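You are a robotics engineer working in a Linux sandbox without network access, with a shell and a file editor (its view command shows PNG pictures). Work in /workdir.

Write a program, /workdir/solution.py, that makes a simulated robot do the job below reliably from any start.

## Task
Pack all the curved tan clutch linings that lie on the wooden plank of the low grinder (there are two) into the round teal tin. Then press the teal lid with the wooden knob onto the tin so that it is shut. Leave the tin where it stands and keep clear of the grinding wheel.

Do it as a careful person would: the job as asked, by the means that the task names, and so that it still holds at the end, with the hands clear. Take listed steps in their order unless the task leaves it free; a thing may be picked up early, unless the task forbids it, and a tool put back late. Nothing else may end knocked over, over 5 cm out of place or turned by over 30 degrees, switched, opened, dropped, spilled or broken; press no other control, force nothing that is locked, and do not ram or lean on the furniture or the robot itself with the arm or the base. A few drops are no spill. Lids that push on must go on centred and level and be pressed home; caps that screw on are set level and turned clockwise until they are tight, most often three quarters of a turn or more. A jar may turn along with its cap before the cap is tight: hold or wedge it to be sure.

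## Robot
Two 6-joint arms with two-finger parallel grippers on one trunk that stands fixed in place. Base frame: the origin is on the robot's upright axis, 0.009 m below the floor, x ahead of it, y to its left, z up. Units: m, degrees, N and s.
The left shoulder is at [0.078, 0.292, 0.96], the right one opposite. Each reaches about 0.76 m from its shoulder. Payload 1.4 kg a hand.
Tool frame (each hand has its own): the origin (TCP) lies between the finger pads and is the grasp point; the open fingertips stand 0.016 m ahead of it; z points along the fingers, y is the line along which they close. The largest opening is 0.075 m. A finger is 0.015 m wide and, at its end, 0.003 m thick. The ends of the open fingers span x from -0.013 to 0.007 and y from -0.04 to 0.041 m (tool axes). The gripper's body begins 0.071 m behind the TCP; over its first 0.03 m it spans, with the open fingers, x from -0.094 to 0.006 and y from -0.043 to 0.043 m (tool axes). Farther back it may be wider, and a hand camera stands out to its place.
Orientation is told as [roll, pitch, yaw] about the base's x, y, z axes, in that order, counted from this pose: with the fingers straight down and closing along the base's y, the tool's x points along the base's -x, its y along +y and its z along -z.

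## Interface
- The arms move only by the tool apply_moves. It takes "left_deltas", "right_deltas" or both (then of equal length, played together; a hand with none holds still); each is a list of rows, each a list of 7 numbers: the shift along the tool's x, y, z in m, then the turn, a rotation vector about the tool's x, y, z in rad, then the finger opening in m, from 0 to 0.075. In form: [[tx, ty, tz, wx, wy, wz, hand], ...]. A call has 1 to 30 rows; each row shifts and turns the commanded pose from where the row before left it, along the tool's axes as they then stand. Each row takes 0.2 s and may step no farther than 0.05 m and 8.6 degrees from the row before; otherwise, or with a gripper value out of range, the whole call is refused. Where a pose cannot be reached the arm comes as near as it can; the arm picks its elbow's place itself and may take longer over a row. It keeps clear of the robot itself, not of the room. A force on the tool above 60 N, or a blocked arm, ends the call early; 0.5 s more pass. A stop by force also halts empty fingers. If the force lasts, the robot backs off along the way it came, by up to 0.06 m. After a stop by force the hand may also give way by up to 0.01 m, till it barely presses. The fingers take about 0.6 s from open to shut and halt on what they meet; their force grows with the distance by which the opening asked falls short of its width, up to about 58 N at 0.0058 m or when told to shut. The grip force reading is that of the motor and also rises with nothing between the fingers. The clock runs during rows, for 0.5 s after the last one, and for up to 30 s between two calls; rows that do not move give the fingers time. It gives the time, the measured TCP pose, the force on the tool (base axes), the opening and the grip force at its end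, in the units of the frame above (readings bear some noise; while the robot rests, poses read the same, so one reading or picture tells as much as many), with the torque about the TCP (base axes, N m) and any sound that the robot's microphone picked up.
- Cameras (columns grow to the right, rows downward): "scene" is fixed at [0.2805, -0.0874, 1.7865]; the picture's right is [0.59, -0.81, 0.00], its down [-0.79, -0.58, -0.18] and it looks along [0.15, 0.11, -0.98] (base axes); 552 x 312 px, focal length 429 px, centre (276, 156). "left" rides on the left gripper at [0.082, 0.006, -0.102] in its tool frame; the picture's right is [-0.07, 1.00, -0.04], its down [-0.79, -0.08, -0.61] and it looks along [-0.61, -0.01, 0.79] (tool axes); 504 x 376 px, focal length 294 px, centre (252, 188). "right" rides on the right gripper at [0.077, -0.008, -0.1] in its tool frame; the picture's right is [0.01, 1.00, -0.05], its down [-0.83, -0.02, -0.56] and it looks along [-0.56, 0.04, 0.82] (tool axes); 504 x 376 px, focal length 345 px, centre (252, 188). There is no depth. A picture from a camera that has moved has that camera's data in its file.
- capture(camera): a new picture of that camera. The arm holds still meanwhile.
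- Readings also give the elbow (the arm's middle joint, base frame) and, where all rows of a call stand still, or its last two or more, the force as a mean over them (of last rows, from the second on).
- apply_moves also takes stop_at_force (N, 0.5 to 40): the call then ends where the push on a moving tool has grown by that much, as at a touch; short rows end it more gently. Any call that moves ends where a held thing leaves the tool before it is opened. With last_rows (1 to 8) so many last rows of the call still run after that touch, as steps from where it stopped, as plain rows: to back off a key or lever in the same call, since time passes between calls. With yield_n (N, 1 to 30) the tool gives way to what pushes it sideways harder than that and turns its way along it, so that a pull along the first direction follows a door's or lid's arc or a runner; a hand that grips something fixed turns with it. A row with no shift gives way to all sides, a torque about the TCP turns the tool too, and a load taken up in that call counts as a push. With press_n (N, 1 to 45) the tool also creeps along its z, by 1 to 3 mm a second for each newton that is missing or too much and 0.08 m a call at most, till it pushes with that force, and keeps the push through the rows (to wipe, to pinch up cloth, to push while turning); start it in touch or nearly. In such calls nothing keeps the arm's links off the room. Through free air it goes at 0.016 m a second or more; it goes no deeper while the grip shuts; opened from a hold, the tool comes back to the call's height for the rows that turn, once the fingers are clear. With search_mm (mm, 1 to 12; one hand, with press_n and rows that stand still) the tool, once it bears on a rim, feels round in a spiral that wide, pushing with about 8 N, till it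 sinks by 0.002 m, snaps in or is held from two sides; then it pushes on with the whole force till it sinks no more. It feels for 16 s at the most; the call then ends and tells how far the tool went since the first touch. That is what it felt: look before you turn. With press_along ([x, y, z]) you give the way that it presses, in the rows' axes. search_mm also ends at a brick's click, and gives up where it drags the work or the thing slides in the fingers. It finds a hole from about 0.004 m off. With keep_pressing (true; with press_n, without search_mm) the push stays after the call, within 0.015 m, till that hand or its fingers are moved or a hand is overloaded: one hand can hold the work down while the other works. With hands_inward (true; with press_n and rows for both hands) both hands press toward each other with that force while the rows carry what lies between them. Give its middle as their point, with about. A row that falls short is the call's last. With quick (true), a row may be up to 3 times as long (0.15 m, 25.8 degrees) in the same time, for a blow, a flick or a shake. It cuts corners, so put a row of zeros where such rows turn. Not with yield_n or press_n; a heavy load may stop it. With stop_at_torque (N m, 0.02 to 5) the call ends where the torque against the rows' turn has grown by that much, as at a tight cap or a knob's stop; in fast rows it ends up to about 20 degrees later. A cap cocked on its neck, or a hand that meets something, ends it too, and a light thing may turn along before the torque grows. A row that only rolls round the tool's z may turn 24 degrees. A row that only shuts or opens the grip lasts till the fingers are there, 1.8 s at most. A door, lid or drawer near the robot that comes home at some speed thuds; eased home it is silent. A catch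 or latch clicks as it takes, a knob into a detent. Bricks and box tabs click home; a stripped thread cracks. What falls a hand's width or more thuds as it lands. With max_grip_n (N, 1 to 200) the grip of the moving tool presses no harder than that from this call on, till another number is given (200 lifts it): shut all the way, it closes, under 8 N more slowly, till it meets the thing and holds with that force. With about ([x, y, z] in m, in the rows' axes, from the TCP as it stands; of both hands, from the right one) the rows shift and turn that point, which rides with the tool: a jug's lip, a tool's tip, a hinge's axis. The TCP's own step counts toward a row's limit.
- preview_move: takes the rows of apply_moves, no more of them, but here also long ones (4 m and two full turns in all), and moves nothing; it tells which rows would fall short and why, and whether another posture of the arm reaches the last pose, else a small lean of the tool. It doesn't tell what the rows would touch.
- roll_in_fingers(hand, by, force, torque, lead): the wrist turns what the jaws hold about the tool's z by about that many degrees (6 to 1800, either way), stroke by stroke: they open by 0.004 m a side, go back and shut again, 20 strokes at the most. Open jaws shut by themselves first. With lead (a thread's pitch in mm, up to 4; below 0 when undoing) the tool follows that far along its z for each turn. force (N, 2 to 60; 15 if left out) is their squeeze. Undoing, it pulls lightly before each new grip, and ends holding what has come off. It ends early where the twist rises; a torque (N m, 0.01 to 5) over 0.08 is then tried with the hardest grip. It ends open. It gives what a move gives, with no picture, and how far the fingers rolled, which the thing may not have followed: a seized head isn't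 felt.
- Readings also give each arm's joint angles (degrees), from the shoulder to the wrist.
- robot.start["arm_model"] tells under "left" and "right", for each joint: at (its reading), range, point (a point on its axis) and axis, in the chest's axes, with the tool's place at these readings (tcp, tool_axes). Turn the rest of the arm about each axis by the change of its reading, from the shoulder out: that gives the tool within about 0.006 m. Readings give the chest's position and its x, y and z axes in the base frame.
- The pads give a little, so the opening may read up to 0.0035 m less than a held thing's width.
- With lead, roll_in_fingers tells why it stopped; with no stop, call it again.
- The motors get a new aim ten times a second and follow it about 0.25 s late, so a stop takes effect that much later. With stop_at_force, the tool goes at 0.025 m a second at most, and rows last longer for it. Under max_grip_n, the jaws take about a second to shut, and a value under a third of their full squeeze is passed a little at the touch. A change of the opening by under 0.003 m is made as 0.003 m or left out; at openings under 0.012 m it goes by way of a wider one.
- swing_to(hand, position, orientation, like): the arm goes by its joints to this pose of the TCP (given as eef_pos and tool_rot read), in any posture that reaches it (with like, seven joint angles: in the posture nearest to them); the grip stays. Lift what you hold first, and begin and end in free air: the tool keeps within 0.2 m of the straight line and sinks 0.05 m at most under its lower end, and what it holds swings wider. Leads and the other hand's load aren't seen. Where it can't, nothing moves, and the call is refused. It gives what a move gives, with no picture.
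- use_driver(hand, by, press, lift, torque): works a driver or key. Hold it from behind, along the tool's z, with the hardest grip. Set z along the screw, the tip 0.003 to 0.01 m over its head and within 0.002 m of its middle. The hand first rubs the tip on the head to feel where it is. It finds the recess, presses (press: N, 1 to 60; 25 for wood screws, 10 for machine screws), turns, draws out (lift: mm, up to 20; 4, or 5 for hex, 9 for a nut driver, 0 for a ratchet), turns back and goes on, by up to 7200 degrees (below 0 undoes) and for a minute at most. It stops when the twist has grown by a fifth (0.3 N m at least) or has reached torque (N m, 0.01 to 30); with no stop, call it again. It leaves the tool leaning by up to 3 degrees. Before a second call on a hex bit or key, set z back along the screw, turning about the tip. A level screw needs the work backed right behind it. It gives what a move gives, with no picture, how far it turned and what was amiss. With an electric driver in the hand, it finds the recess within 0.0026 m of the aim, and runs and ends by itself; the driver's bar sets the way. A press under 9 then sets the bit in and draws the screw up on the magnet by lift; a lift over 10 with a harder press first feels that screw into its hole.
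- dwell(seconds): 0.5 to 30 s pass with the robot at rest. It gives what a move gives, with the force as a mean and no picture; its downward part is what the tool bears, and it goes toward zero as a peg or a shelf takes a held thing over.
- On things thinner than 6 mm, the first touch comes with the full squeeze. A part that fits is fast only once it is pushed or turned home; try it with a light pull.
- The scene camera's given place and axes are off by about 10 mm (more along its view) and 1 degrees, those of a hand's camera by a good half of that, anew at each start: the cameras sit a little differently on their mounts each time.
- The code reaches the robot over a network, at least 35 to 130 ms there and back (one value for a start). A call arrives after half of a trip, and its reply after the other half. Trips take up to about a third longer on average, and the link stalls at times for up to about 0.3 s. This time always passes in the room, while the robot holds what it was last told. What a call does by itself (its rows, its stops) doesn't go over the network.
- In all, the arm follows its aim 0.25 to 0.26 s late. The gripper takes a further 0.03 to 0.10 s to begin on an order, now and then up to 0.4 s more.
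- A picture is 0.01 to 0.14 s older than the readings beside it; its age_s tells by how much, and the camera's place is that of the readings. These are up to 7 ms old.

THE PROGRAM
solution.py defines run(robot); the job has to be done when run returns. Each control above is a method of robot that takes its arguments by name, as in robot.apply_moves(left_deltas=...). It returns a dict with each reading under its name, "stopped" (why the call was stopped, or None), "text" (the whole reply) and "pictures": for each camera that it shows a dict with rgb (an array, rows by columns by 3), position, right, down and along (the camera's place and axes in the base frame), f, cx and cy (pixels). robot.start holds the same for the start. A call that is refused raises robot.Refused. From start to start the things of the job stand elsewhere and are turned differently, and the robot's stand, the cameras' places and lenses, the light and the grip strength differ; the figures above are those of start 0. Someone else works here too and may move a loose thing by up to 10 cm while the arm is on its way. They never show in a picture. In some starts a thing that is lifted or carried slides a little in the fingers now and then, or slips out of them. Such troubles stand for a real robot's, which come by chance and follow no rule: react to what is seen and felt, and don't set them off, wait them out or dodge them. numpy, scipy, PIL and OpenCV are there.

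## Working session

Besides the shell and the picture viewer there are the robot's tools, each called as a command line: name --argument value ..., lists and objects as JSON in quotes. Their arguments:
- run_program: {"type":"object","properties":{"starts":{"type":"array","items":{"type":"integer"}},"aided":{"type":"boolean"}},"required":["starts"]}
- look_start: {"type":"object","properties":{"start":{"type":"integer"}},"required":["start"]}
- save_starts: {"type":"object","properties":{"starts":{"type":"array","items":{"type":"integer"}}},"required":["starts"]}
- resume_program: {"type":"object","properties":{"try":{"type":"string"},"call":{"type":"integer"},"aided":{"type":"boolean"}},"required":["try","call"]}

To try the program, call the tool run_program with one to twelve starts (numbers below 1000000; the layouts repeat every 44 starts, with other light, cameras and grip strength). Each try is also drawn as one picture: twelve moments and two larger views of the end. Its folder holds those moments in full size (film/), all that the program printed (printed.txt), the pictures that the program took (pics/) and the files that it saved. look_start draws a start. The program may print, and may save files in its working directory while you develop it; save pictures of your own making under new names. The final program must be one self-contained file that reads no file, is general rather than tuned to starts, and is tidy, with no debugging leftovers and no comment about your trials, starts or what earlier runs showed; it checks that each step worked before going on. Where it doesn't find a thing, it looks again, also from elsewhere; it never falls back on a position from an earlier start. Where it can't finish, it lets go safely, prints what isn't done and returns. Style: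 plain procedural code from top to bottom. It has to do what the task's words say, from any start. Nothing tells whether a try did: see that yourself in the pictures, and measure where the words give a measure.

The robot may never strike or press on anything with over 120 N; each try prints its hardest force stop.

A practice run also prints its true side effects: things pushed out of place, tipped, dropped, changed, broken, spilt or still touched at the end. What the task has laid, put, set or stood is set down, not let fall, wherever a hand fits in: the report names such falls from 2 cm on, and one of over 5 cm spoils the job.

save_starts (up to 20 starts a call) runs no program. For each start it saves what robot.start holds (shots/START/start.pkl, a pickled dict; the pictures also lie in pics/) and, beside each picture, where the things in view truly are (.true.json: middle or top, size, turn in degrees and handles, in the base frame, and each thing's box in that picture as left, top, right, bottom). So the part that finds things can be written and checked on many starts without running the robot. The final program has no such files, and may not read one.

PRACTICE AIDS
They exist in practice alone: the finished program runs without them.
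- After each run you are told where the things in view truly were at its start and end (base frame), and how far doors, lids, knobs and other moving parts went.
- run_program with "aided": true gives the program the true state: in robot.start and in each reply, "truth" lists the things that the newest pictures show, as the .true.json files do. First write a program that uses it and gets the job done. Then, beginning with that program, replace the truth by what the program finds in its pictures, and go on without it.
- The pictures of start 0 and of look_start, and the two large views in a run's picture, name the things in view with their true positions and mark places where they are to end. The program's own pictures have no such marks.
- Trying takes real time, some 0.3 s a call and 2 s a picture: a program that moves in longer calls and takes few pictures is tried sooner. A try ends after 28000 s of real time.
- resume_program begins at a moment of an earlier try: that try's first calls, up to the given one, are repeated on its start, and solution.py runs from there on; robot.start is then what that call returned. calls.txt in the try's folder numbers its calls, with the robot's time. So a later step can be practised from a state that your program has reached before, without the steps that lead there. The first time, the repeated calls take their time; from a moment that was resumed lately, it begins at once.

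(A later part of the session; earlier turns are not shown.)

resume_program --try "044_start13225" --call 43

```text
start 13225: the program ran to its end; ended at 110 s after 19 calls; force stops 0; side effects: none; picture: runs/051_start13225/film.png
truly, at the start (base frame, m): clutch lining middle [0.581, -0.118, 0.558], turned -124.0 degrees; packing tin middle [0.489, -0.046, 0.576], turned -95.0 degrees; clutch lining middle [0.418, -0.091, 0.558], turned -89.0 degrees; low grinder wheel middle [0.618, -0.335, 0.676], turned to -0.0 degrees (shut 0.0, open 360.0); low grinder switch middle [0.571, -0.372, 0.589], turned to -12.0 degrees (shut -12.0, open 12.0); lid middle [0.602, -0.016, 0.573], turned -95.0 degrees
truly, at the end (base frame, m): clutch lining middle [0.581, -0.118, 0.558], turned -124.0 degrees; packing tin middle [0.486, -0.041, 0.576], turned -94.0 degrees; clutch lining middle [0.483, -0.04, 0.562], turned -50.0 degrees; low grinder wheel middle [0.618, -0.335, 0.676], turned to -0.0 degrees (shut 0.0, open 360.0); lid middle [0.602, -0.016, 0.573], turned -95.0 degrees; low grinder switch middle [0.571, -0.372, 0.589], turned to -12.0 degrees (shut -12.0, open 12.0)
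truly, parts that move: low grinder wheel turns from 0 (shut) to 360 (open) degrees: -0 at the start, -0 to -0 on the way, -0 at the end; low grinder switch turns from -12 (shut) to 12 (open) degrees: -12 at the start, -12 to -12 on the way, -12 at the end
[-0.0328  0.0605  2.071 ] [-1.2358  0.7785 -0.348   0.0032  0.    ] 0.23240968273738838
[ 0.0022  0.0003 -0.0005]
[ 0.0005 -0.0063 -0.0046]
[array([-0.0313,  0.062 ,  2.0842])]
```

```bash
cd /workdir && cut -c1-140 runs/051_start13225/dbg.txt | head -40
```

```text
[1 t=84] route 1 1 enough 2.0 got 5.2 ends 6.3 6.4
[3 t=87] look right ['grinder', 'lid'] hand shift [ 0.8 -1.7  0.4] grinder:1.00/27/0.12 lid:0.85/26/0.27
[3 t=87] close look 0.65 of 0.79 off 0.2 odd 0.1
[3 t=87] route 1 1 enough 2.0 got 2.8 ends 6.3 2.8
[5 t=89] look right ['grinder'] hand shift [-0.6  0.8 -0.3] grinder:1.00/23/0.17
[5 t=89] route 1 5 enough 2.0 got 2.8 ends 3.0 0.7
[7 t=91] look right [] hand shift [0. 0. 0.]
[7 t=91] close look 0.30 of 0.42 off 1.4 odd 0.4
[7 t=91]   glide [  0.8  -0.6 -10. ] 0.1
[8 t=92]   glide [-0.1 -0.5 -0.2] 0.1
[9 t=93] peek
[10 t=93] look right [] hand shift [0. 0. 0.]
[11 t=95] peek
[12 t=95] look right [] hand shift [0. 0. 0.]
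[13 t=97] peek
[14 t=97] look right ['grinder'] hand shift [-0.5 -1.4 -1.6] grinder:1.00/18/0.18
[14 t=97] route 4 1 enough 2.0 got 3.0 ends 1.4 5.9
[17 t=103] look right ['grinder', 'lid', 'tin'] hand shift [ 0.3 -2.  -1.1] grinder:1.00/40/0.18 tin:0.71/59/0.22 lid:0.98/56/0.23 rim:0.78/
[17 t=103] route 1 1 enough 2.0 got 3.1 ends 5.9 3.1
[19 t=110] look right ['lid', 'tin'] hand shift [1.6 0.2 0.8] tin:0.62/64/0.35 lid:0.90/53/0.41 rim:0.88/37/0.45
[19 t=110] lining [-0.0313  0.062   2.0842] 0.61
[19 t=110] end real 37 s
```

```bash
cd /workdir && cat mk.sh && wc src/*.py && cat src/p1.py
```

```text
#!/bin/bash
cd /workdir; cat src/p*.py "$@" src/devtail.py > solution.py
   43   269  2392 src/devtail.py
  296  1683 12943 src/p1.py
  268  1887 14515 src/p2.py
  443  2880 22688 src/p3.py
  277  1811 13886 src/p4.py
  197  1093  8493 src/p5.py
   23    92   940 src/p9.py
 1547  9715 75857 total
"""Pack the two clutch linings into the teal tin and press its lid on.

The arms' readings are some degrees off, so every hand picture is matched against the outlines
of the tin, the lid and the blue ring on the grinding wheel. A Kalman filter turns these matches
into the things' places and the arms' joint errors. Every pose and path is planned against a
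solid model of the grinder, the tin, the lid and the other arm. Lengths are in m, angles in rad.
"""
from contextlib import suppress
from types import SimpleNamespace as Record

import cv2
import numpy as np
from numpy.linalg import inv, norm
from scipy.linalg import block_diag
from scipy.ndimage import uniform_filter1d
from scipy.spatial.distance import cdist
from scipy.spatial.transform import Rotation

X, Y, UP = np.eye(3)
RANDOM = np.random.default_rng(0)
NO_LOAD = np.zeros((0, 4))
ROUGH_HAND = np.array([[-0.02, 0, -0.04, 0.07], [0, 0, -0.13, 0.11]])  # two balls round a whole hand
JOINTS = [0, 1, 3, 4, 5, 6]
OPEN = 0.075
TRUNK_RADIUS = 0.17

TIN_RADIUS, TIN_HEIGHT = 0.0477, 0.05
LID_RADIUS, LID_HEIGHT, KNOB_HEIGHT = 0.0501, 0.044, 0.039
LID_HOME = -0.014  # height of the shut lid's lower edge over the tin's rim
LID_WEIGHT = 0.9  # N
LID_STROKE = [(0.013, 0.006, 0.1), (0.004, 0.006, 0.1), (-0.001, 0.006, 0.1), (-0.003, 0.002, 0.1), (-0.005, -0.003, 0.09),
              (-0.008, -0.002, 0.04), (-0.011, -0.001, 0)]  # height, distance short of the tin's axis, and tilt
LID_PROFILE = np.array([[50.1, 0.5], [50.1, 15.5], [49.3, 17.3], [46.5, 20], [43, 21.2], [35, 22.3],
                        [22, 23.4], [8, 24]]) / 1000  # radius and height, from skirt to knob
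LINING_RADIUS, LINING_HALF_ARC, LINING_WIDTH, LINING_HEIGHT = 0.054, 0.61, 0.02, 0.013
LINING_BOX = np.array([[-0.031, -0.01, -0.03], [0.031, 0.01, LINING_HEIGHT]])
HUB = np.array([0, 0, 0.125])  # grinder frame: origin on the plank under the wheel, x to the motor
GRINDER_PARTS = [(0.1, -0.013, 0.013), (0.04, -0.02, 0), (0.018, -0.04, 0), (0.01, -0.048, 0),
                 (0.1, 0.06, 0.45)]  # radius and extent along the shaft: wheel, flange, nut, shaft, motor
PLANK_LOW, PLANK_HIGH = np.array([-0.195, -0.09, -0.05]), np.array([0.6, 0.17, 0])
PLANK_END = np.array([-0.11, 0.03, 0])  # middle of the plank's free part
MARGINS = {"grinder": (0.006, 0.013), "tin": (-0.004, 0.005), "lid": (-0.004, 0.005),
           "lining": (-0.003, 0.004)}  # the gaps that count as none and as ample
PICTURE_ERROR = np.array([0.0005, 0.0005, 0.007, 0.015, 0.015, 0.015])  # of one outline: across, in scale, in turn
FRICTION = np.radians([0.2, 0.75, 0.5, 0.45, 0.37, 0.33])  # how far each joint trails its command
DEAD_BAND = np.array([1.2, 2, 2, 4, 3, 5]) / 1000  # joint moves too small to be worth a change of lead
STIFFNESS = np.array([80, 80, 80, 11, 10, 10])  # N m for each rad by which a command leads its joint
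FINGER_OUTLINE = np.array([[6, 55.5, -36], [6, 45.4, -11.3], [6, 40.7, 16], [6, 38.2, 16],
                           [-7.2, 38.2, 16.7], [-44.1, 38.2, -35.5]]) / 1000  # open, tool frame


class Stuck(Exception):
    """The job cannot be carried on."""


# ---------------------------------------------------------------- geometry

def unit(v):
    return v / (norm(v, axis=-1, keepdims=True) + 1e-12)


def along(amounts, axis):
    return np.multiply.outer(amounts, axis)


def xyz(x, y, z):
    return np.stack(np.broadcast_arrays(x, y, z), -1)


def polar(radius, angle, height):
    return xyz(radius * np.cos(angle), radius * np.sin(angle), height)


def frame(shift=(0, 0, 0), turn=(0, 0, 0)):
    """One or many 4x4 poses from shifts and rotation vectors."""
    shift, turn = np.broadcast_arrays(shift, turn)
    pose = np.tile(np.eye(4), (shift.size // 3, 1, 1))
    pose[:, :3, :3] = Rotation.from_rotvec(turn.astype(float).reshape(-1, 3)).as_matrix()
    pose[:, :3, 3] = shift.reshape(-1, 3)
    return pose.reshape(shift.shape[:-1] + (4, 4))


def carry(pose, points):
    return points @ np.swapaxes(pose[..., :3, :3], -1, -2) + pose[..., None, :3, 3]


def turn_of(pose):
    return Rotation.from_matrix(pose[..., :3, :3]).as_rotvec()


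def steps_between(poses):
    """Shifts and rotation vectors from each pose to the next."""
    steps = inv(poses[:-1]) @ poses[1:]
    return steps[:, :3, 3], turn_of(steps)


def subdivide(corners, counts):
    parts = [np.linspace(a, b, n, endpoint=False) for a, b, n in zip(corners, corners[1:], counts)]
    return np.vstack(parts + [corners[-1]])


def slopes(function, x):
    return (function(x + 1e-5 * np.eye(len(x))) - function(x)).T / 1e-5


def scatter(count, low, high):
    return RANDOM.uniform(low, high, (count, len(low)))


def search(score, candidates, spread, rounds=7, shrink=0.65):
    """Climb from the best candidates by ever smaller random steps. Gives the winner and its score."""
    for step in range(rounds + 1):
        batches = np.array_split(candidates, 1 + len(candidates) // 500)
        scores = np.concatenate([score(batch) for batch in batches])
        best = candidates[np.argsort(-scores)[:max(3, int(24 * shrink ** (1.6 * step)))]]
        children = np.repeat(best, 240 // len(best), 0)
        candidates = np.vstack([best, children + RANDOM.normal(size=children.shape) * spread * shrink ** step])
    return best[0], scores.max()


# ---------------------------------------------------------------- arms

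def read_pose(reply, hand):
    pose = frame(reply[hand + "_eef_pos"])
    turn = Rotation.from_euler("xyz", reply[hand + "_tool_rot"], degrees=True)
    pose[:3, :3] = turn.as_matrix() @ np.diag([-1, 1, -1])
    return pose


def read_camera(picture):
    axes = np.column_stack([picture["right"], picture["down"], picture["along"]])
    return frame(picture["position"], turn_of(axes))


def links(arm, q):
    """How each link is displaced from the model's posture at the joint angles q."""
    poses = [np.eye(4)]
    for i, (point, axis) in enumerate(zip(arm.point, arm.axis)):
        poses.append(poses[-1] @ frame(point, along(q[..., i] - arm.at[i], axis)) @ frame(-point))
    return poses[1:]


def forward(arm, q):
    return links(arm, q)[-1] @ arm.tool


def inverse(arm, pose):
    """Joint angles for tool poses, and the length of reach that is left over."""
    x, y, z = pose[..., :3, 0], pose[..., :3, 1], pose[..., :3, 2]
    wrist = pose[..., :3, 3] + pose[..., :3, :3] @ arm.wrist - arm.point[0]
    heading = np.arctan2(wrist[..., 1], wrist[..., 0])
    out, side = polar(1, heading, 0), polar(1, heading + np.pi / 2, 0)
    lean = np.arcsin(np.clip((z * side).sum(-1), -1, 1))
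    pitch = np.arctan2(z[..., 2], (z * out).sum(-1))
    hinge = np.cross(polar(np.cos(pitch), heading, np.sin(pitch)), side)
    roll = np.arctan2((y * hinge).sum(-1), -(x * hinge).sum(-1))
    upper, fore, last = arm.lengths
    shoulder = arm.point[1] - arm.point[0]
    ahead = norm(wrist[..., :2], axis=-1) - norm(shoulder[:2]) - last * np.cos(pitch)
    above = wrist[..., 2] - shoulder[2] - last * np.sin(pitch)
    span = np.hypot(ahead, above)
    bend = np.arccos(np.clip((span ** 2 - upper ** 2 - fore ** 2) / (2 * upper * fore), -1, 1))
    lift = np.arctan2(above, ahead) + np.arctan2(fore * np.sin(bend), upper + fore * np.cos(bend))
    angles = np.stack([heading, lift, bend, pitch - lift + bend, lean, roll], -1)
    return angles * arm.sign + arm.zero, upper + fore - span


def lead_for(arm, force):
    """By how much the joints' commands must lead for the hand to exert this upward force."""
    return force * slopes(lambda q: forward(arm, q)[..., 2, 3], arm.q) / STIFFNESS


def read_arm(start, hand):
    model = {key: np.array(value, float) for key, value in start["arm_model"][hand].items()}
    chest = np.array(start["chest position"])
    point = model["point"][JOINTS] + chest
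    tool = frame(model["tcp"] + chest, turn_of(model["tool_axes"].T))
    wrist = point[5] + tool[:3, 2] * ((point[4] - point[5]) @ tool[:3, 2])
    arm = Record(hand=hand, point=point, axis=unit(model["axis"][JOINTS]), tool=tool, sign=1, zero=0,
                 at=np.radians(model["at"][JOINTS]), limits=np.radians(model["range"][JOINTS]).T,
                 wrist=carry(inv(tool), wrist)[0],
                 lengths=norm(np.diff([*point[1:4], wrist], axis=0), axis=1),
                 width=start[hand + "_width"], grip=OPEN,
                 load=NO_LOAD, lift=0, source=None, misses=0, postures=[], slots=[], doubt=0.03, grey=(0.02, 0.08),
                 lead=np.array([-FRICTION, FRICTION]), rising=np.zeros(6, int))
    angles = inverse(arm, forward(arm, np.array([arm.at, arm.at + 0.05])))[0]
    arm.sign = np.sign(angles[1] - angles[0])
    arm.zero = arm.at - arm.sign * angles[0]
    arm.q = arm.aim = inverse(arm, read_pose(start, hand))[0]
    picture = start["pictures"][hand]
    arm.mount = inv(read_pose(start, hand)) @ read_camera(picture)
    arm.field = np.array([picture["cx"], picture["cy"]]) / picture["f"]
    return arm


def hand_balls(arm, width):
    """Balls (x, y, z, radius) in the tool frame that stand for the gripper and its camera."""
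    balls = []
    levels = [-0.064, -0.053, -0.04, -0.025, -0.011, 0.016]
    for z in np.r_[np.linspace(0.015, -0.04, 11), -0.047, -0.054, -0.063]:
        back = np.interp(z, levels, [-0.093, -0.093, -0.059, -0.039, -0.027, -0.007])
        thick = np.interp(z, levels, [0.025, 0.023, 0.018, 0.012, 0.006, 0.002])
        outer = [(x, thick) for x in np.linspace(back, 0.005, 2 + int(-back / 0.016))]
        for x, y in outer + [(back, 0.001), (0.005, 0.001)]:
            balls += [[x, side * (width / 2 + y), z, 0.001] for side in (-1, 1)]
    balls += [[x, y, -0.078, 0.009] for x in np.linspace(-0.086, -0.002, 5) for y in np.linspace(-0.035, 0.035, 5)]
    balls += [[-0.044, 0, z, 0.031] for z in np.linspace(-0.105, -0.18, 4)] + [[-0.084, 0, -0.097, 0.014]]
    camera = arm.mount[:3, 3] - 0.014 * arm.mount[:3, 2]
    balls += [[*point, 0.007] for point in np.linspace([-0.01, 0, -0.118], camera, 6, endpoint=False)]
    return np.array(balls + [[*camera, 0.021]])


def body(arm, q, balls):
    """Centres and radii of the forearm's balls and of the given ones that ride on the tool."""
    poses = links(arm, q)
    wrist = carry(arm.tool, arm.wrist)[0]
    motor = unit(arm.point[4] - wrist)
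    housing = np.array([wrist + 0.045 * motor, wrist + 0.07 * motor, (arm.point[3] + wrist) / 2 + 0.02 * motor])
    centres = [carry(poses[2], np.linspace(arm.point[2], arm.point[3], 6)), carry(poses[3], housing),
               carry(poses[5] @ arm.tool, balls[:, :3])]
    return np.concatenate(centres, -2), np.r_[[0.046] * 6, [0.04] * 3, balls[:, 3]]


# ---------------------------------------------------------------- what is known

def add_unknowns(w, blend, shift, spread):
    """Add six numbers to the filter: a blend of earlier ones plus an uncertain shift."""
    size = len(w.x)
    grow = np.vstack([np.eye(size), blend])
    w.x, w.cov = grow @ w.x, grow @ w.cov @ grow.T
    slot = np.arange(size, size + 6)
    w.x[slot] += shift
    w.cov[slot, slot] += np.square(spread)
    return slot


def error_blend(w, arm, q):
    """Joint errors at a posture as a blend of those at pictured postures, and how far they may differ."""
    postures = np.array(arm.postures + [q])
    apart = cdist(postures, postures)
    kinship = 0.045 ** 2 + 0.012 ** 2 * np.exp(-apart / 1.5) + 0.0005 ** 2 * np.eye(len(apart))
    weights = np.linalg.solve(kinship[:-1, :-1], kinship[:-1, -1])
    blend = np.zeros((6, len(w.x)))
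    for slot, weight in zip(arm.slots, weights):
        blend[range(6), slot] = weight
    return blend, np.sqrt(kinship[-1, -1] - weights @ kinship[:-1, -1])


def note_posture(w, arm):
    if not arm.postures or norm(arm.q - arm.postures[-1]) > 0.001:
        blend, spread = error_blend(w, arm, arm.q)
        arm.slots.append(add_unknowns(w, blend, 0, spread))
        arm.postures.append(arm.q)


def joint_error(w, arm, q):
    return error_blend(w, arm, q)[0] @ w.x


def true_joints(w, arm):
    return arm.q + joint_error(w, arm, arm.q)


def tool_pose(w, arm):
    return forward(arm, true_joints(w, arm))


def camera_pose(view, x):
    return forward(view.arm, view.q + x[..., view.slot]) @ view.arm.mount


def thing_pose(w, name, x=None):
    x = w.x if x is None else x
    thing = w.things[name]
    pose = frame(x[..., thing.slot[:3]], x[..., thing.slot[3:]])
    if thing.holder:
        arm = thing.holder
        return forward(arm, arm.q + x @ error_blend(w, arm, arm.q)[0].T) @ thing.anchor @ pose
    return pose


def place_of(w, name):
    return thing_pose(w, name)[:3, 3]


def eye_height(w, camera):
    """How far a camera is above the plank."""
    return camera[..., 2, 3] - (place_of(w, "grinder")[2] if "grinder" in w.things else 0)


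def loosen(w, name, across, upward=0.0, tilt=0.0):
    """Allow for a thing having moved."""
    slot = w.things[name].slot
    w.cov[slot, slot] += np.square([across, across, upward, tilt, tilt, 0])
```

```bash
cd /workdir && cat src/p2.py
```

```text
# ---------------------------------------------------------------- pictures

def read_view(picture):
    rgb = cv2.GaussianBlur(np.float32(picture["rgb"]), (0, 0), 0.7)
    cyan = (rgb[..., 1] + rgb[..., 2]) / 2
    cool = cyan - rgb[..., 0]
    sharp = cv2.GaussianBlur(norm(np.dstack(np.gradient(rgb, axis=(0, 1))), axis=-1), (0, 0), 1.2)
    teal = np.clip((cool / (np.minimum(cyan, 150) + 15) - 0.08) / 0.3, 0, 1)
    return Record(rgb=rgb, cool=cool, sharp=sharp, teal=teal,
                  f=picture["f"], centre=np.array([picture["cx"], picture["cy"]]) - 0.5)


def project(view, points):
    return view.centre + view.f * points[..., :2] / np.maximum(points[..., 2:], 1e-3)


def sample(image, pixels, outside=np.nan):
    grid = np.float32(pixels.reshape(-1, pixels.shape[-2], 2))
    values = cv2.remap(image, grid, None, cv2.INTER_LINEAR, borderValue=[outside] * 3)
    return values.reshape(pixels.shape[:-1] + image.shape[2:])


def edge_points(lines, eye):
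    """Middles of the lines' pieces, and the directions that lead out of the shape as the eye sees it."""
    points = np.concatenate([(line[..., 1:, :] + line[..., :-1, :]) / 2 for line in lines], -2)
    steps = np.concatenate([np.diff(line, axis=-2) for line in lines], -2)
    return points, unit(np.cross(steps, eye[..., None, :] - points))


def outline(name, seen):
    """Border of a thing's teal or blue part, or the tin's rim, given its pose in the camera's frame."""
    eye, angle = inv(seen)[..., :3, 3], np.linspace(0, 2 * np.pi, 41)
    if name == "grinder":
        return edge_points([HUB + xyz(-0.0127, 0.051 * np.sin(angle), 0.051 * np.cos(angle))], eye)
    if name == "rim":
        return edge_points([polar(TIN_RADIUS - 0.0004, angle, TIN_HEIGHT)], eye)
    radius = TIN_RADIUS if name == "tin" else LID_RADIUS
    away = np.maximum(norm(eye[..., :2], axis=-1, keepdims=True), 1e-3)
    facing = np.arctan2(eye[..., 1:2], eye[..., :1])
    half = np.arccos(np.minimum(radius / away, 1))
    near = facing + half * np.linspace(-1, 1, 25)
    wall = np.linspace(0.002, TIN_HEIGHT, 9) if name == "tin" else np.linspace(*LID_PROFILE[:2, 1], 4)
    lines = [polar(radius, near, wall[0]), polar(radius, facing + half, wall), polar(radius, facing - half, wall[::-1])]
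    if name == "tin":
        return edge_points(lines + [polar(radius, near[..., ::-1], TIN_HEIGHT)], eye)
    far = np.pi - (np.pi - half) * np.cos(np.linspace(0.05, np.pi - 0.05, 37))
    drop = np.maximum(eye[..., 2:, None], 0.03) - LID_PROFILE[1:, 1]
    crest = LID_PROFILE[1 + np.argmax((LID_PROFILE[1:, 0] - (away * np.cos(far))[..., None]) / drop, -1)]
    return edge_points(lines + [polar(crest[..., 0], facing + far, crest[..., 1])], eye)


def outline_score(view, name, seen, outside=None):
    """Up to 1: how much more teal there is just inside the outline than outside, or how sharp the rim is."""
    points, outward = outline(name, seen)
    def probe(image, gap):
        return sample(image, project(view, carry(seen, points + outward * gap)))
    if name == "rim":
        return np.nan_to_num(np.tanh(probe(view.sharp, 0) / 20)).mean(-1)
    outside = view.teal if outside is None else outside
    return np.nan_to_num(sum(probe(view.teal, -gap) - probe(outside, gap) for gap in (0.0015, 0.005))).mean(-1) / 2


def cover(w, view, skip=None):
    """For each pixel, the distance beyond which an arm or a known thing blocks the sight."""
    to_camera = inv(camera_pose(view, w.x))
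    depth = np.full(view.teal.shape, 9, np.float32)
    for arm, q, slot, width in view.arms:
        centres, radii = body(arm, q + w.x[slot], hand_balls(arm, width))
        centres = carry(to_camera, centres)
        for centre, radius, pixel in zip(centres, radii, project(view, centres)):
            if centre[2] > radius + 0.025:
                size = int(view.f * (radius + 0.005) / centre[2])
                cv2.circle(depth, np.int32(pixel).tolist(), size, float(norm(centre) - radius), -1)
    angle = np.linspace(0, 2 * np.pi, 32)[:, None]
    hulls = {"tin": polar(TIN_RADIUS + 0.002, angle, [0, TIN_HEIGHT + 0.001]),
             "lid": polar(np.array([0.052, 0.052, 0.025]), angle, [-0.001, 0.019, 0.025]),
             "lining": arch(np.linspace(-1.1, 1.1, 7)[:, None], [-1.2, 1.2], -0.003),
             "grinder": HUB + xyz([-0.013, 0.013], 0.102 * np.sin(angle), 0.102 * np.cos(angle))}
    poses = [(name, thing_pose(w, name)) for name in w.things] + [("lining", lining_pose(w, spot)) for spot in w.linings]
    solids = [(name, carry(to_camera @ pose, hulls[name].reshape(-1, 3))) for name, pose in poses if name != skip]
    blocks = [(points, norm(points.mean(0)) - (0.06 if name == "lid" else 0)) for name, points in solids]
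    if eye_height(w, inv(to_camera)) < 0.005:
        edge = xyz(np.linspace(PLANK_LOW[0], PLANK_HIGH[0], 200)[:, None], PLANK_LOW[1] + 0.015, [-0.05, 0.005])
        blocks.append((carry(to_camera @ thing_pose(w, "grinder"), edge.reshape(-1, 3)), 0))
    for points, distance in blocks:
        ahead = points[points[:, 2] > 0.01]
        if len(ahead) > 2:
            hull = cv2.convexHull(np.int32(project(view, ahead).round()))
            depth = np.minimum(depth, cv2.fillConvexPoly(np.full_like(depth, 9), hull, float(distance)))
    return depth


def in_sight(view, depth, points):
    return sample(depth, project(view, points), 0) > norm(points, axis=-1)


def find_edges(view, name, pixels, normals, reach):
    """Pixels to go along each normal to the outline's edge, and whether there is one."""
    steps = np.arange(-reach, reach + 0.1, 0.2)
    def profile(image, shift):
        return sample(image, pixels[:, None] + normals[:, None] * (steps + shift)[:, None])
    border = np.nan_to_num(profile(view.teal, -2.5) - profile(view.teal, 2.5)) > 0.3
    fall = (profile(view.cool, -1) - profile(view.cool, 1)) * border
    edge = np.nan_to_num(profile(view.sharp, 0) if name == "rim" else fall)
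    best = edge.argmax(1)
    return steps[best], (edge.max(1) > 3) & (best > 0) & (best < len(steps) - 1)


def gain(cov, slope, variance):
    return np.linalg.solve(slope @ cov @ slope.T + np.eye(len(slope)) * variance, slope @ cov).T


def together(w, x):
    """Whether the lid and the tin are so near that one must lie on the other."""
    return {"lid", "tin"} <= set(w.things) and norm((thing_pose(w, "lid", x) - thing_pose(w, "tin", x))[:3, 3]) < 0.085


def shown(w, view, name):
    """What share of an outline should be in sight."""
    thing = "tin" if name == "rim" else name
    seen = inv(camera_pose(view, w.x)) @ thing_pose(w, thing)
    if name == "grinder" and unit(carry(seen, HUB)[0]) @ seen[:3, 0] < 0.2:
        return 0
    return in_sight(view, cover(w, view, thing), carry(seen, outline(name, seen)[0])).mean()


def track(w, view, name, moved=0.0):
    """Look for an outline near where it is expected. If it is there, learn from it.

    Six more unknowns stand for this one picture's own error, which is largest in depth.
    """
    thing = "tin" if name == "rim" else name
    def seen(x):
        pose = inv(camera_pose(view, x)) @ thing_pose(w, thing, x[..., :-6])
        return frame(x[..., -6:-3] * [1, 1, 0] + x[..., -4:-3] * pose[..., :3, 3]) @ pose @ frame(turn=x[..., -3:])
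    def deviation(x):
        step = inv(expected) @ seen(x)
        return np.concatenate([step[..., :3, 3], turn_of(step)], -1)
    def oddness(c):
        return np.sqrt((c @ inv(doubt + 1e-7 * np.eye(6)) * c).sum(-1))
    def score(c):
        return outline_score(view, name, expected @ frame(c[:, :3], c[:, 3:])) - 0.01 * oddness(c)
    prior, cov = np.r_[w.x, np.zeros(6)], block_diag(w.cov, np.diag(PICTURE_ERROR ** 2))
    across = w.things[thing].slot[:2]
    cov[across, across] += moved ** 2
    expected, depth = seen(prior), cover(w, view, thing)
    slope = slopes(deviation, prior)
    doubt = slope @ cov @ slope.T
    unsure = np.trace(doubt[:3, :3]) > 0.04 ** 2 or name == "rim"
    least_shown = 0.5 if unsure else 0.25
    if shown(w, view, name) < least_shown:
        return False
    options = RANDOM.multivariate_normal(np.zeros(6), 2 * doubt, 6000 if moved else 1000)
    best = search(score, options, np.minimum(np.diag(doubt) ** 0.5, [0.004] * 3 + [0.04] * 3), 5)[0]
    x = prior + gain(cov, slope, np.square([0.001] * 3 + [0.02] * 3)) @ best
    for reach in (8, 5, 3, 3):
        points, outward = outline(name, seen(x))
        pixels = project(view, carry(seen(x), points))
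        normals = unit(project(view, carry(seen(x), points + 1e-4 * outward)) - pixels)
        gaps, found = find_edges(view, name, pixels, normals, reach)
        merged = sample(view.teal, pixels + 3 * normals, 0) > 0.6
        visible = in_sight(view, depth, carry(seen(x), points)) & (found | ~merged)
        use = visible & found
        if use.sum() < 14 or visible.mean() < least_shown:
            return False
        slope = slopes(lambda x: (project(view, carry(seen(x), points[use])) * normals[use]).sum(-1), x)
        surprise, misses = gaps[use] + slope @ (x - prior), gaps[use]
        for _ in range(5):
            weight = gain(cov, slope, 1.5 ** 2 * (1 + (3 * misses / reach) ** 2) ** 2)
            misses = surprise - slope @ weight @ surprise
        x = prior + weight @ surprise
    share = np.where(abs(misses) < 1.2, 1, -0.5).sum() / visible.sum()
    odd = oddness(deviation(x))  # DEV
    debug_track(**locals())  # DEV
    if share < (0.48 if unsure else 0.15 if together(w, w.x) else 0.3) or unsure and together(w, x[:-6]) and not together(w, w.x):
        return False
    cov -= weight @ slope @ cov
    w.x, w.cov = x[:-6], (cov + cov.T)[:-6, :-6] / 2
    return True


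def seek_lid(w, view, tin):
    """The lid's likeliest place and turn, and their score: flat on the plank, on the tin, or leaning off it."""
    to_camera, outside = inv(camera_pose(view, w.x)), np.where(cover(w, view) < 9, 0.3 * view.teal, view.teal)
    underside = polar(np.array([LID_RADIUS, 0.03]), np.arange(24)[:, None] * np.pi / 12, [0, -LID_HOME])
    def resting(c):
        shift = c[:, :3] * [1, 1, 0]
        steepest = np.interp(norm(shift, axis=1), [0, 0.04, 0.085, 0.095], [0.05, 0.9, 0.9, 0])
        turn = np.cross(UP, unit(shift)) * (c[:, 3].clip(0, 1) * steepest)[:, None]
        points = carry(frame(shift, turn), underside.reshape(-1, 3))
        height = (TIN_HEIGHT * (norm(points[..., :2], axis=-1) < TIN_RADIUS) - points[..., 2]).max(1)
        return tin + shift + along(height + c[:, 2].clip(-0.01, 0.01), UP), turn
    def score(c):
        seen = to_camera @ frame(*resting(c))
        dome, knob = (sample(view.teal, project(view, carry(seen, part)), 0)
                      for part in (underside[::2, 1], KNOB_HEIGHT * UP))
        return outline_score(view, "lid", seen, outside) * ((dome > 0.3).mean(1) > 0.7) * (1 - 0.5 * knob[:, 0])
    options = scatter(40000, [-0.2, -0.2, -0.008, 0], [0.2, 0.2, 0.008, 1])
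    best, quality = search(score, options, [0.006, 0.006, 0.003, 0.15], 9)
    return np.hstack(resting(best[None]))[0], quality


def seek_upright(w, view, name, near):
    """The likeliest place and turn of the tin or the grinder, level with a thing near it, and their score."""
    to_camera = inv(camera_pose(view, w.x))
    unclaimed = Record(**dict(vars(view), teal=np.where(cover(w, view) < 9, np.nan, view.teal)))
    def score(c):
        seen = to_camera @ frame(near + c[:, :3], c[:, 3:])
        possible = norm(c[:, :2], axis=1) > 0.09 if name == "tin" else (seen[:, :3, 0] * seen[:, :3, 3]).sum(1) > 0.05
        return outline_score(unclaimed, name, seen) * possible
    extent = np.array([0.28, 0.28, 0.02, 0, 0, np.pi * (name == "grinder")])
    best, quality = search(score, scatter(40000, -extent, extent), extent * [0.03, 0.03, 0.3, 0, 0, 0.08], 9)
    return best + [*near, 0, 0, 0], quality


def discover(w, view, name):
    """Search the whole picture for a thing, and take it into the filter anew if its outline is there."""
    known, w.things = w.things, {other: thing for other, thing in w.things.items() if other != name}
    beside = next(other for other in ("tin", "grinder", "lid") if other in w.things)
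    blend = np.zeros((6, len(w.x)))
    if name == "lid":
        best, quality = seek_lid(w, view, place_of(w, beside))
        spread = [0.02, 0.02, 0.008, 0.15, 0.15, 0]
    else:
        best, quality = seek_upright(w, view, name, place_of(w, beside))
        spread = [0.028, 0.028, 3e-4, 0, 0, 0.3 * (name == "grinder")]
        blend[2, w.things[beside].slot[2]], best[2] = 1, 0
    debug(f"discover {name} {quality:.2f} {best}")  # DEV
    w.things[name] = Record(slot=add_unknowns(w, blend, best, spread), holder=None)
    if quality > (0.6 if name == "lid" else 0.38) and track(w, view, name):
        return True
    w.things = known
    return False


def find_lid(picture):
    """The lid's rough place from one picture, or None."""
    view, camera = read_view(picture), read_camera(picture)
    rows, columns = np.nonzero(cv2.blur(view.teal, (13, 13)) > 0.3)
    if not len(rows):
        return None
    pick = RANDOM.integers(len(rows), size=20000)
    def place(c):
        rays = xyz(*((c[..., :2] - view.centre) / view.f).T, 1) @ camera[:3, :3].T
        return camera[:3, 3] + rays * (c[..., 2:] - camera[2, 3]) / rays[..., 2:]
    def score(c):
        return outline_score(view, "lid", inv(camera) @ frame(place(c))) * (norm(place(c)[:, :2], axis=1) < 0.85)
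    candidates = xyz(columns[pick], rows[pick], RANDOM.uniform(0.4, 0.7, len(pick)))
    best, quality = search(score, candidates, [1.5, 1.5, 0.02])
    return place(best) if quality > 0.3 else None


def calibrate_mount(arm, views):
    """Shift the hand's camera on its mount until the open fingers' outline fits all the pictures."""
    finger = subdivide(FINGER_OUTLINE, [10, 10, 2, 4, 14])
    points, outward = edge_points([finger, (finger * [1, -1, 1])[::-1]], arm.mount[:3, 3])
    def score(shifts):
        seen = inv(frame(shifts) @ arm.mount)
        inner, outer = (project(views[0], carry(seen, points + outward * side)) for side in (-gap, gap))
        steps = [norm(sample(view.rgb, inner, 0) - sample(view.rgb, outer, 0), axis=-1) for view in views]
        return np.log1p(np.array(steps) / 6).mean((0, 2))
    gap = 0.001
    shift = search(score, RANDOM.normal(size=(5000, 3)) * [0.005, 0.005, 0.009] @ arm.mount[:3, :3].T, 0.0015)[0]
    gap = 0.0004
    shift = search(score, shift + RANDOM.normal(size=(300, 3)) * 0.001, 0.0005)[0]
    arm.mount = frame(shift) @ arm.mount
```

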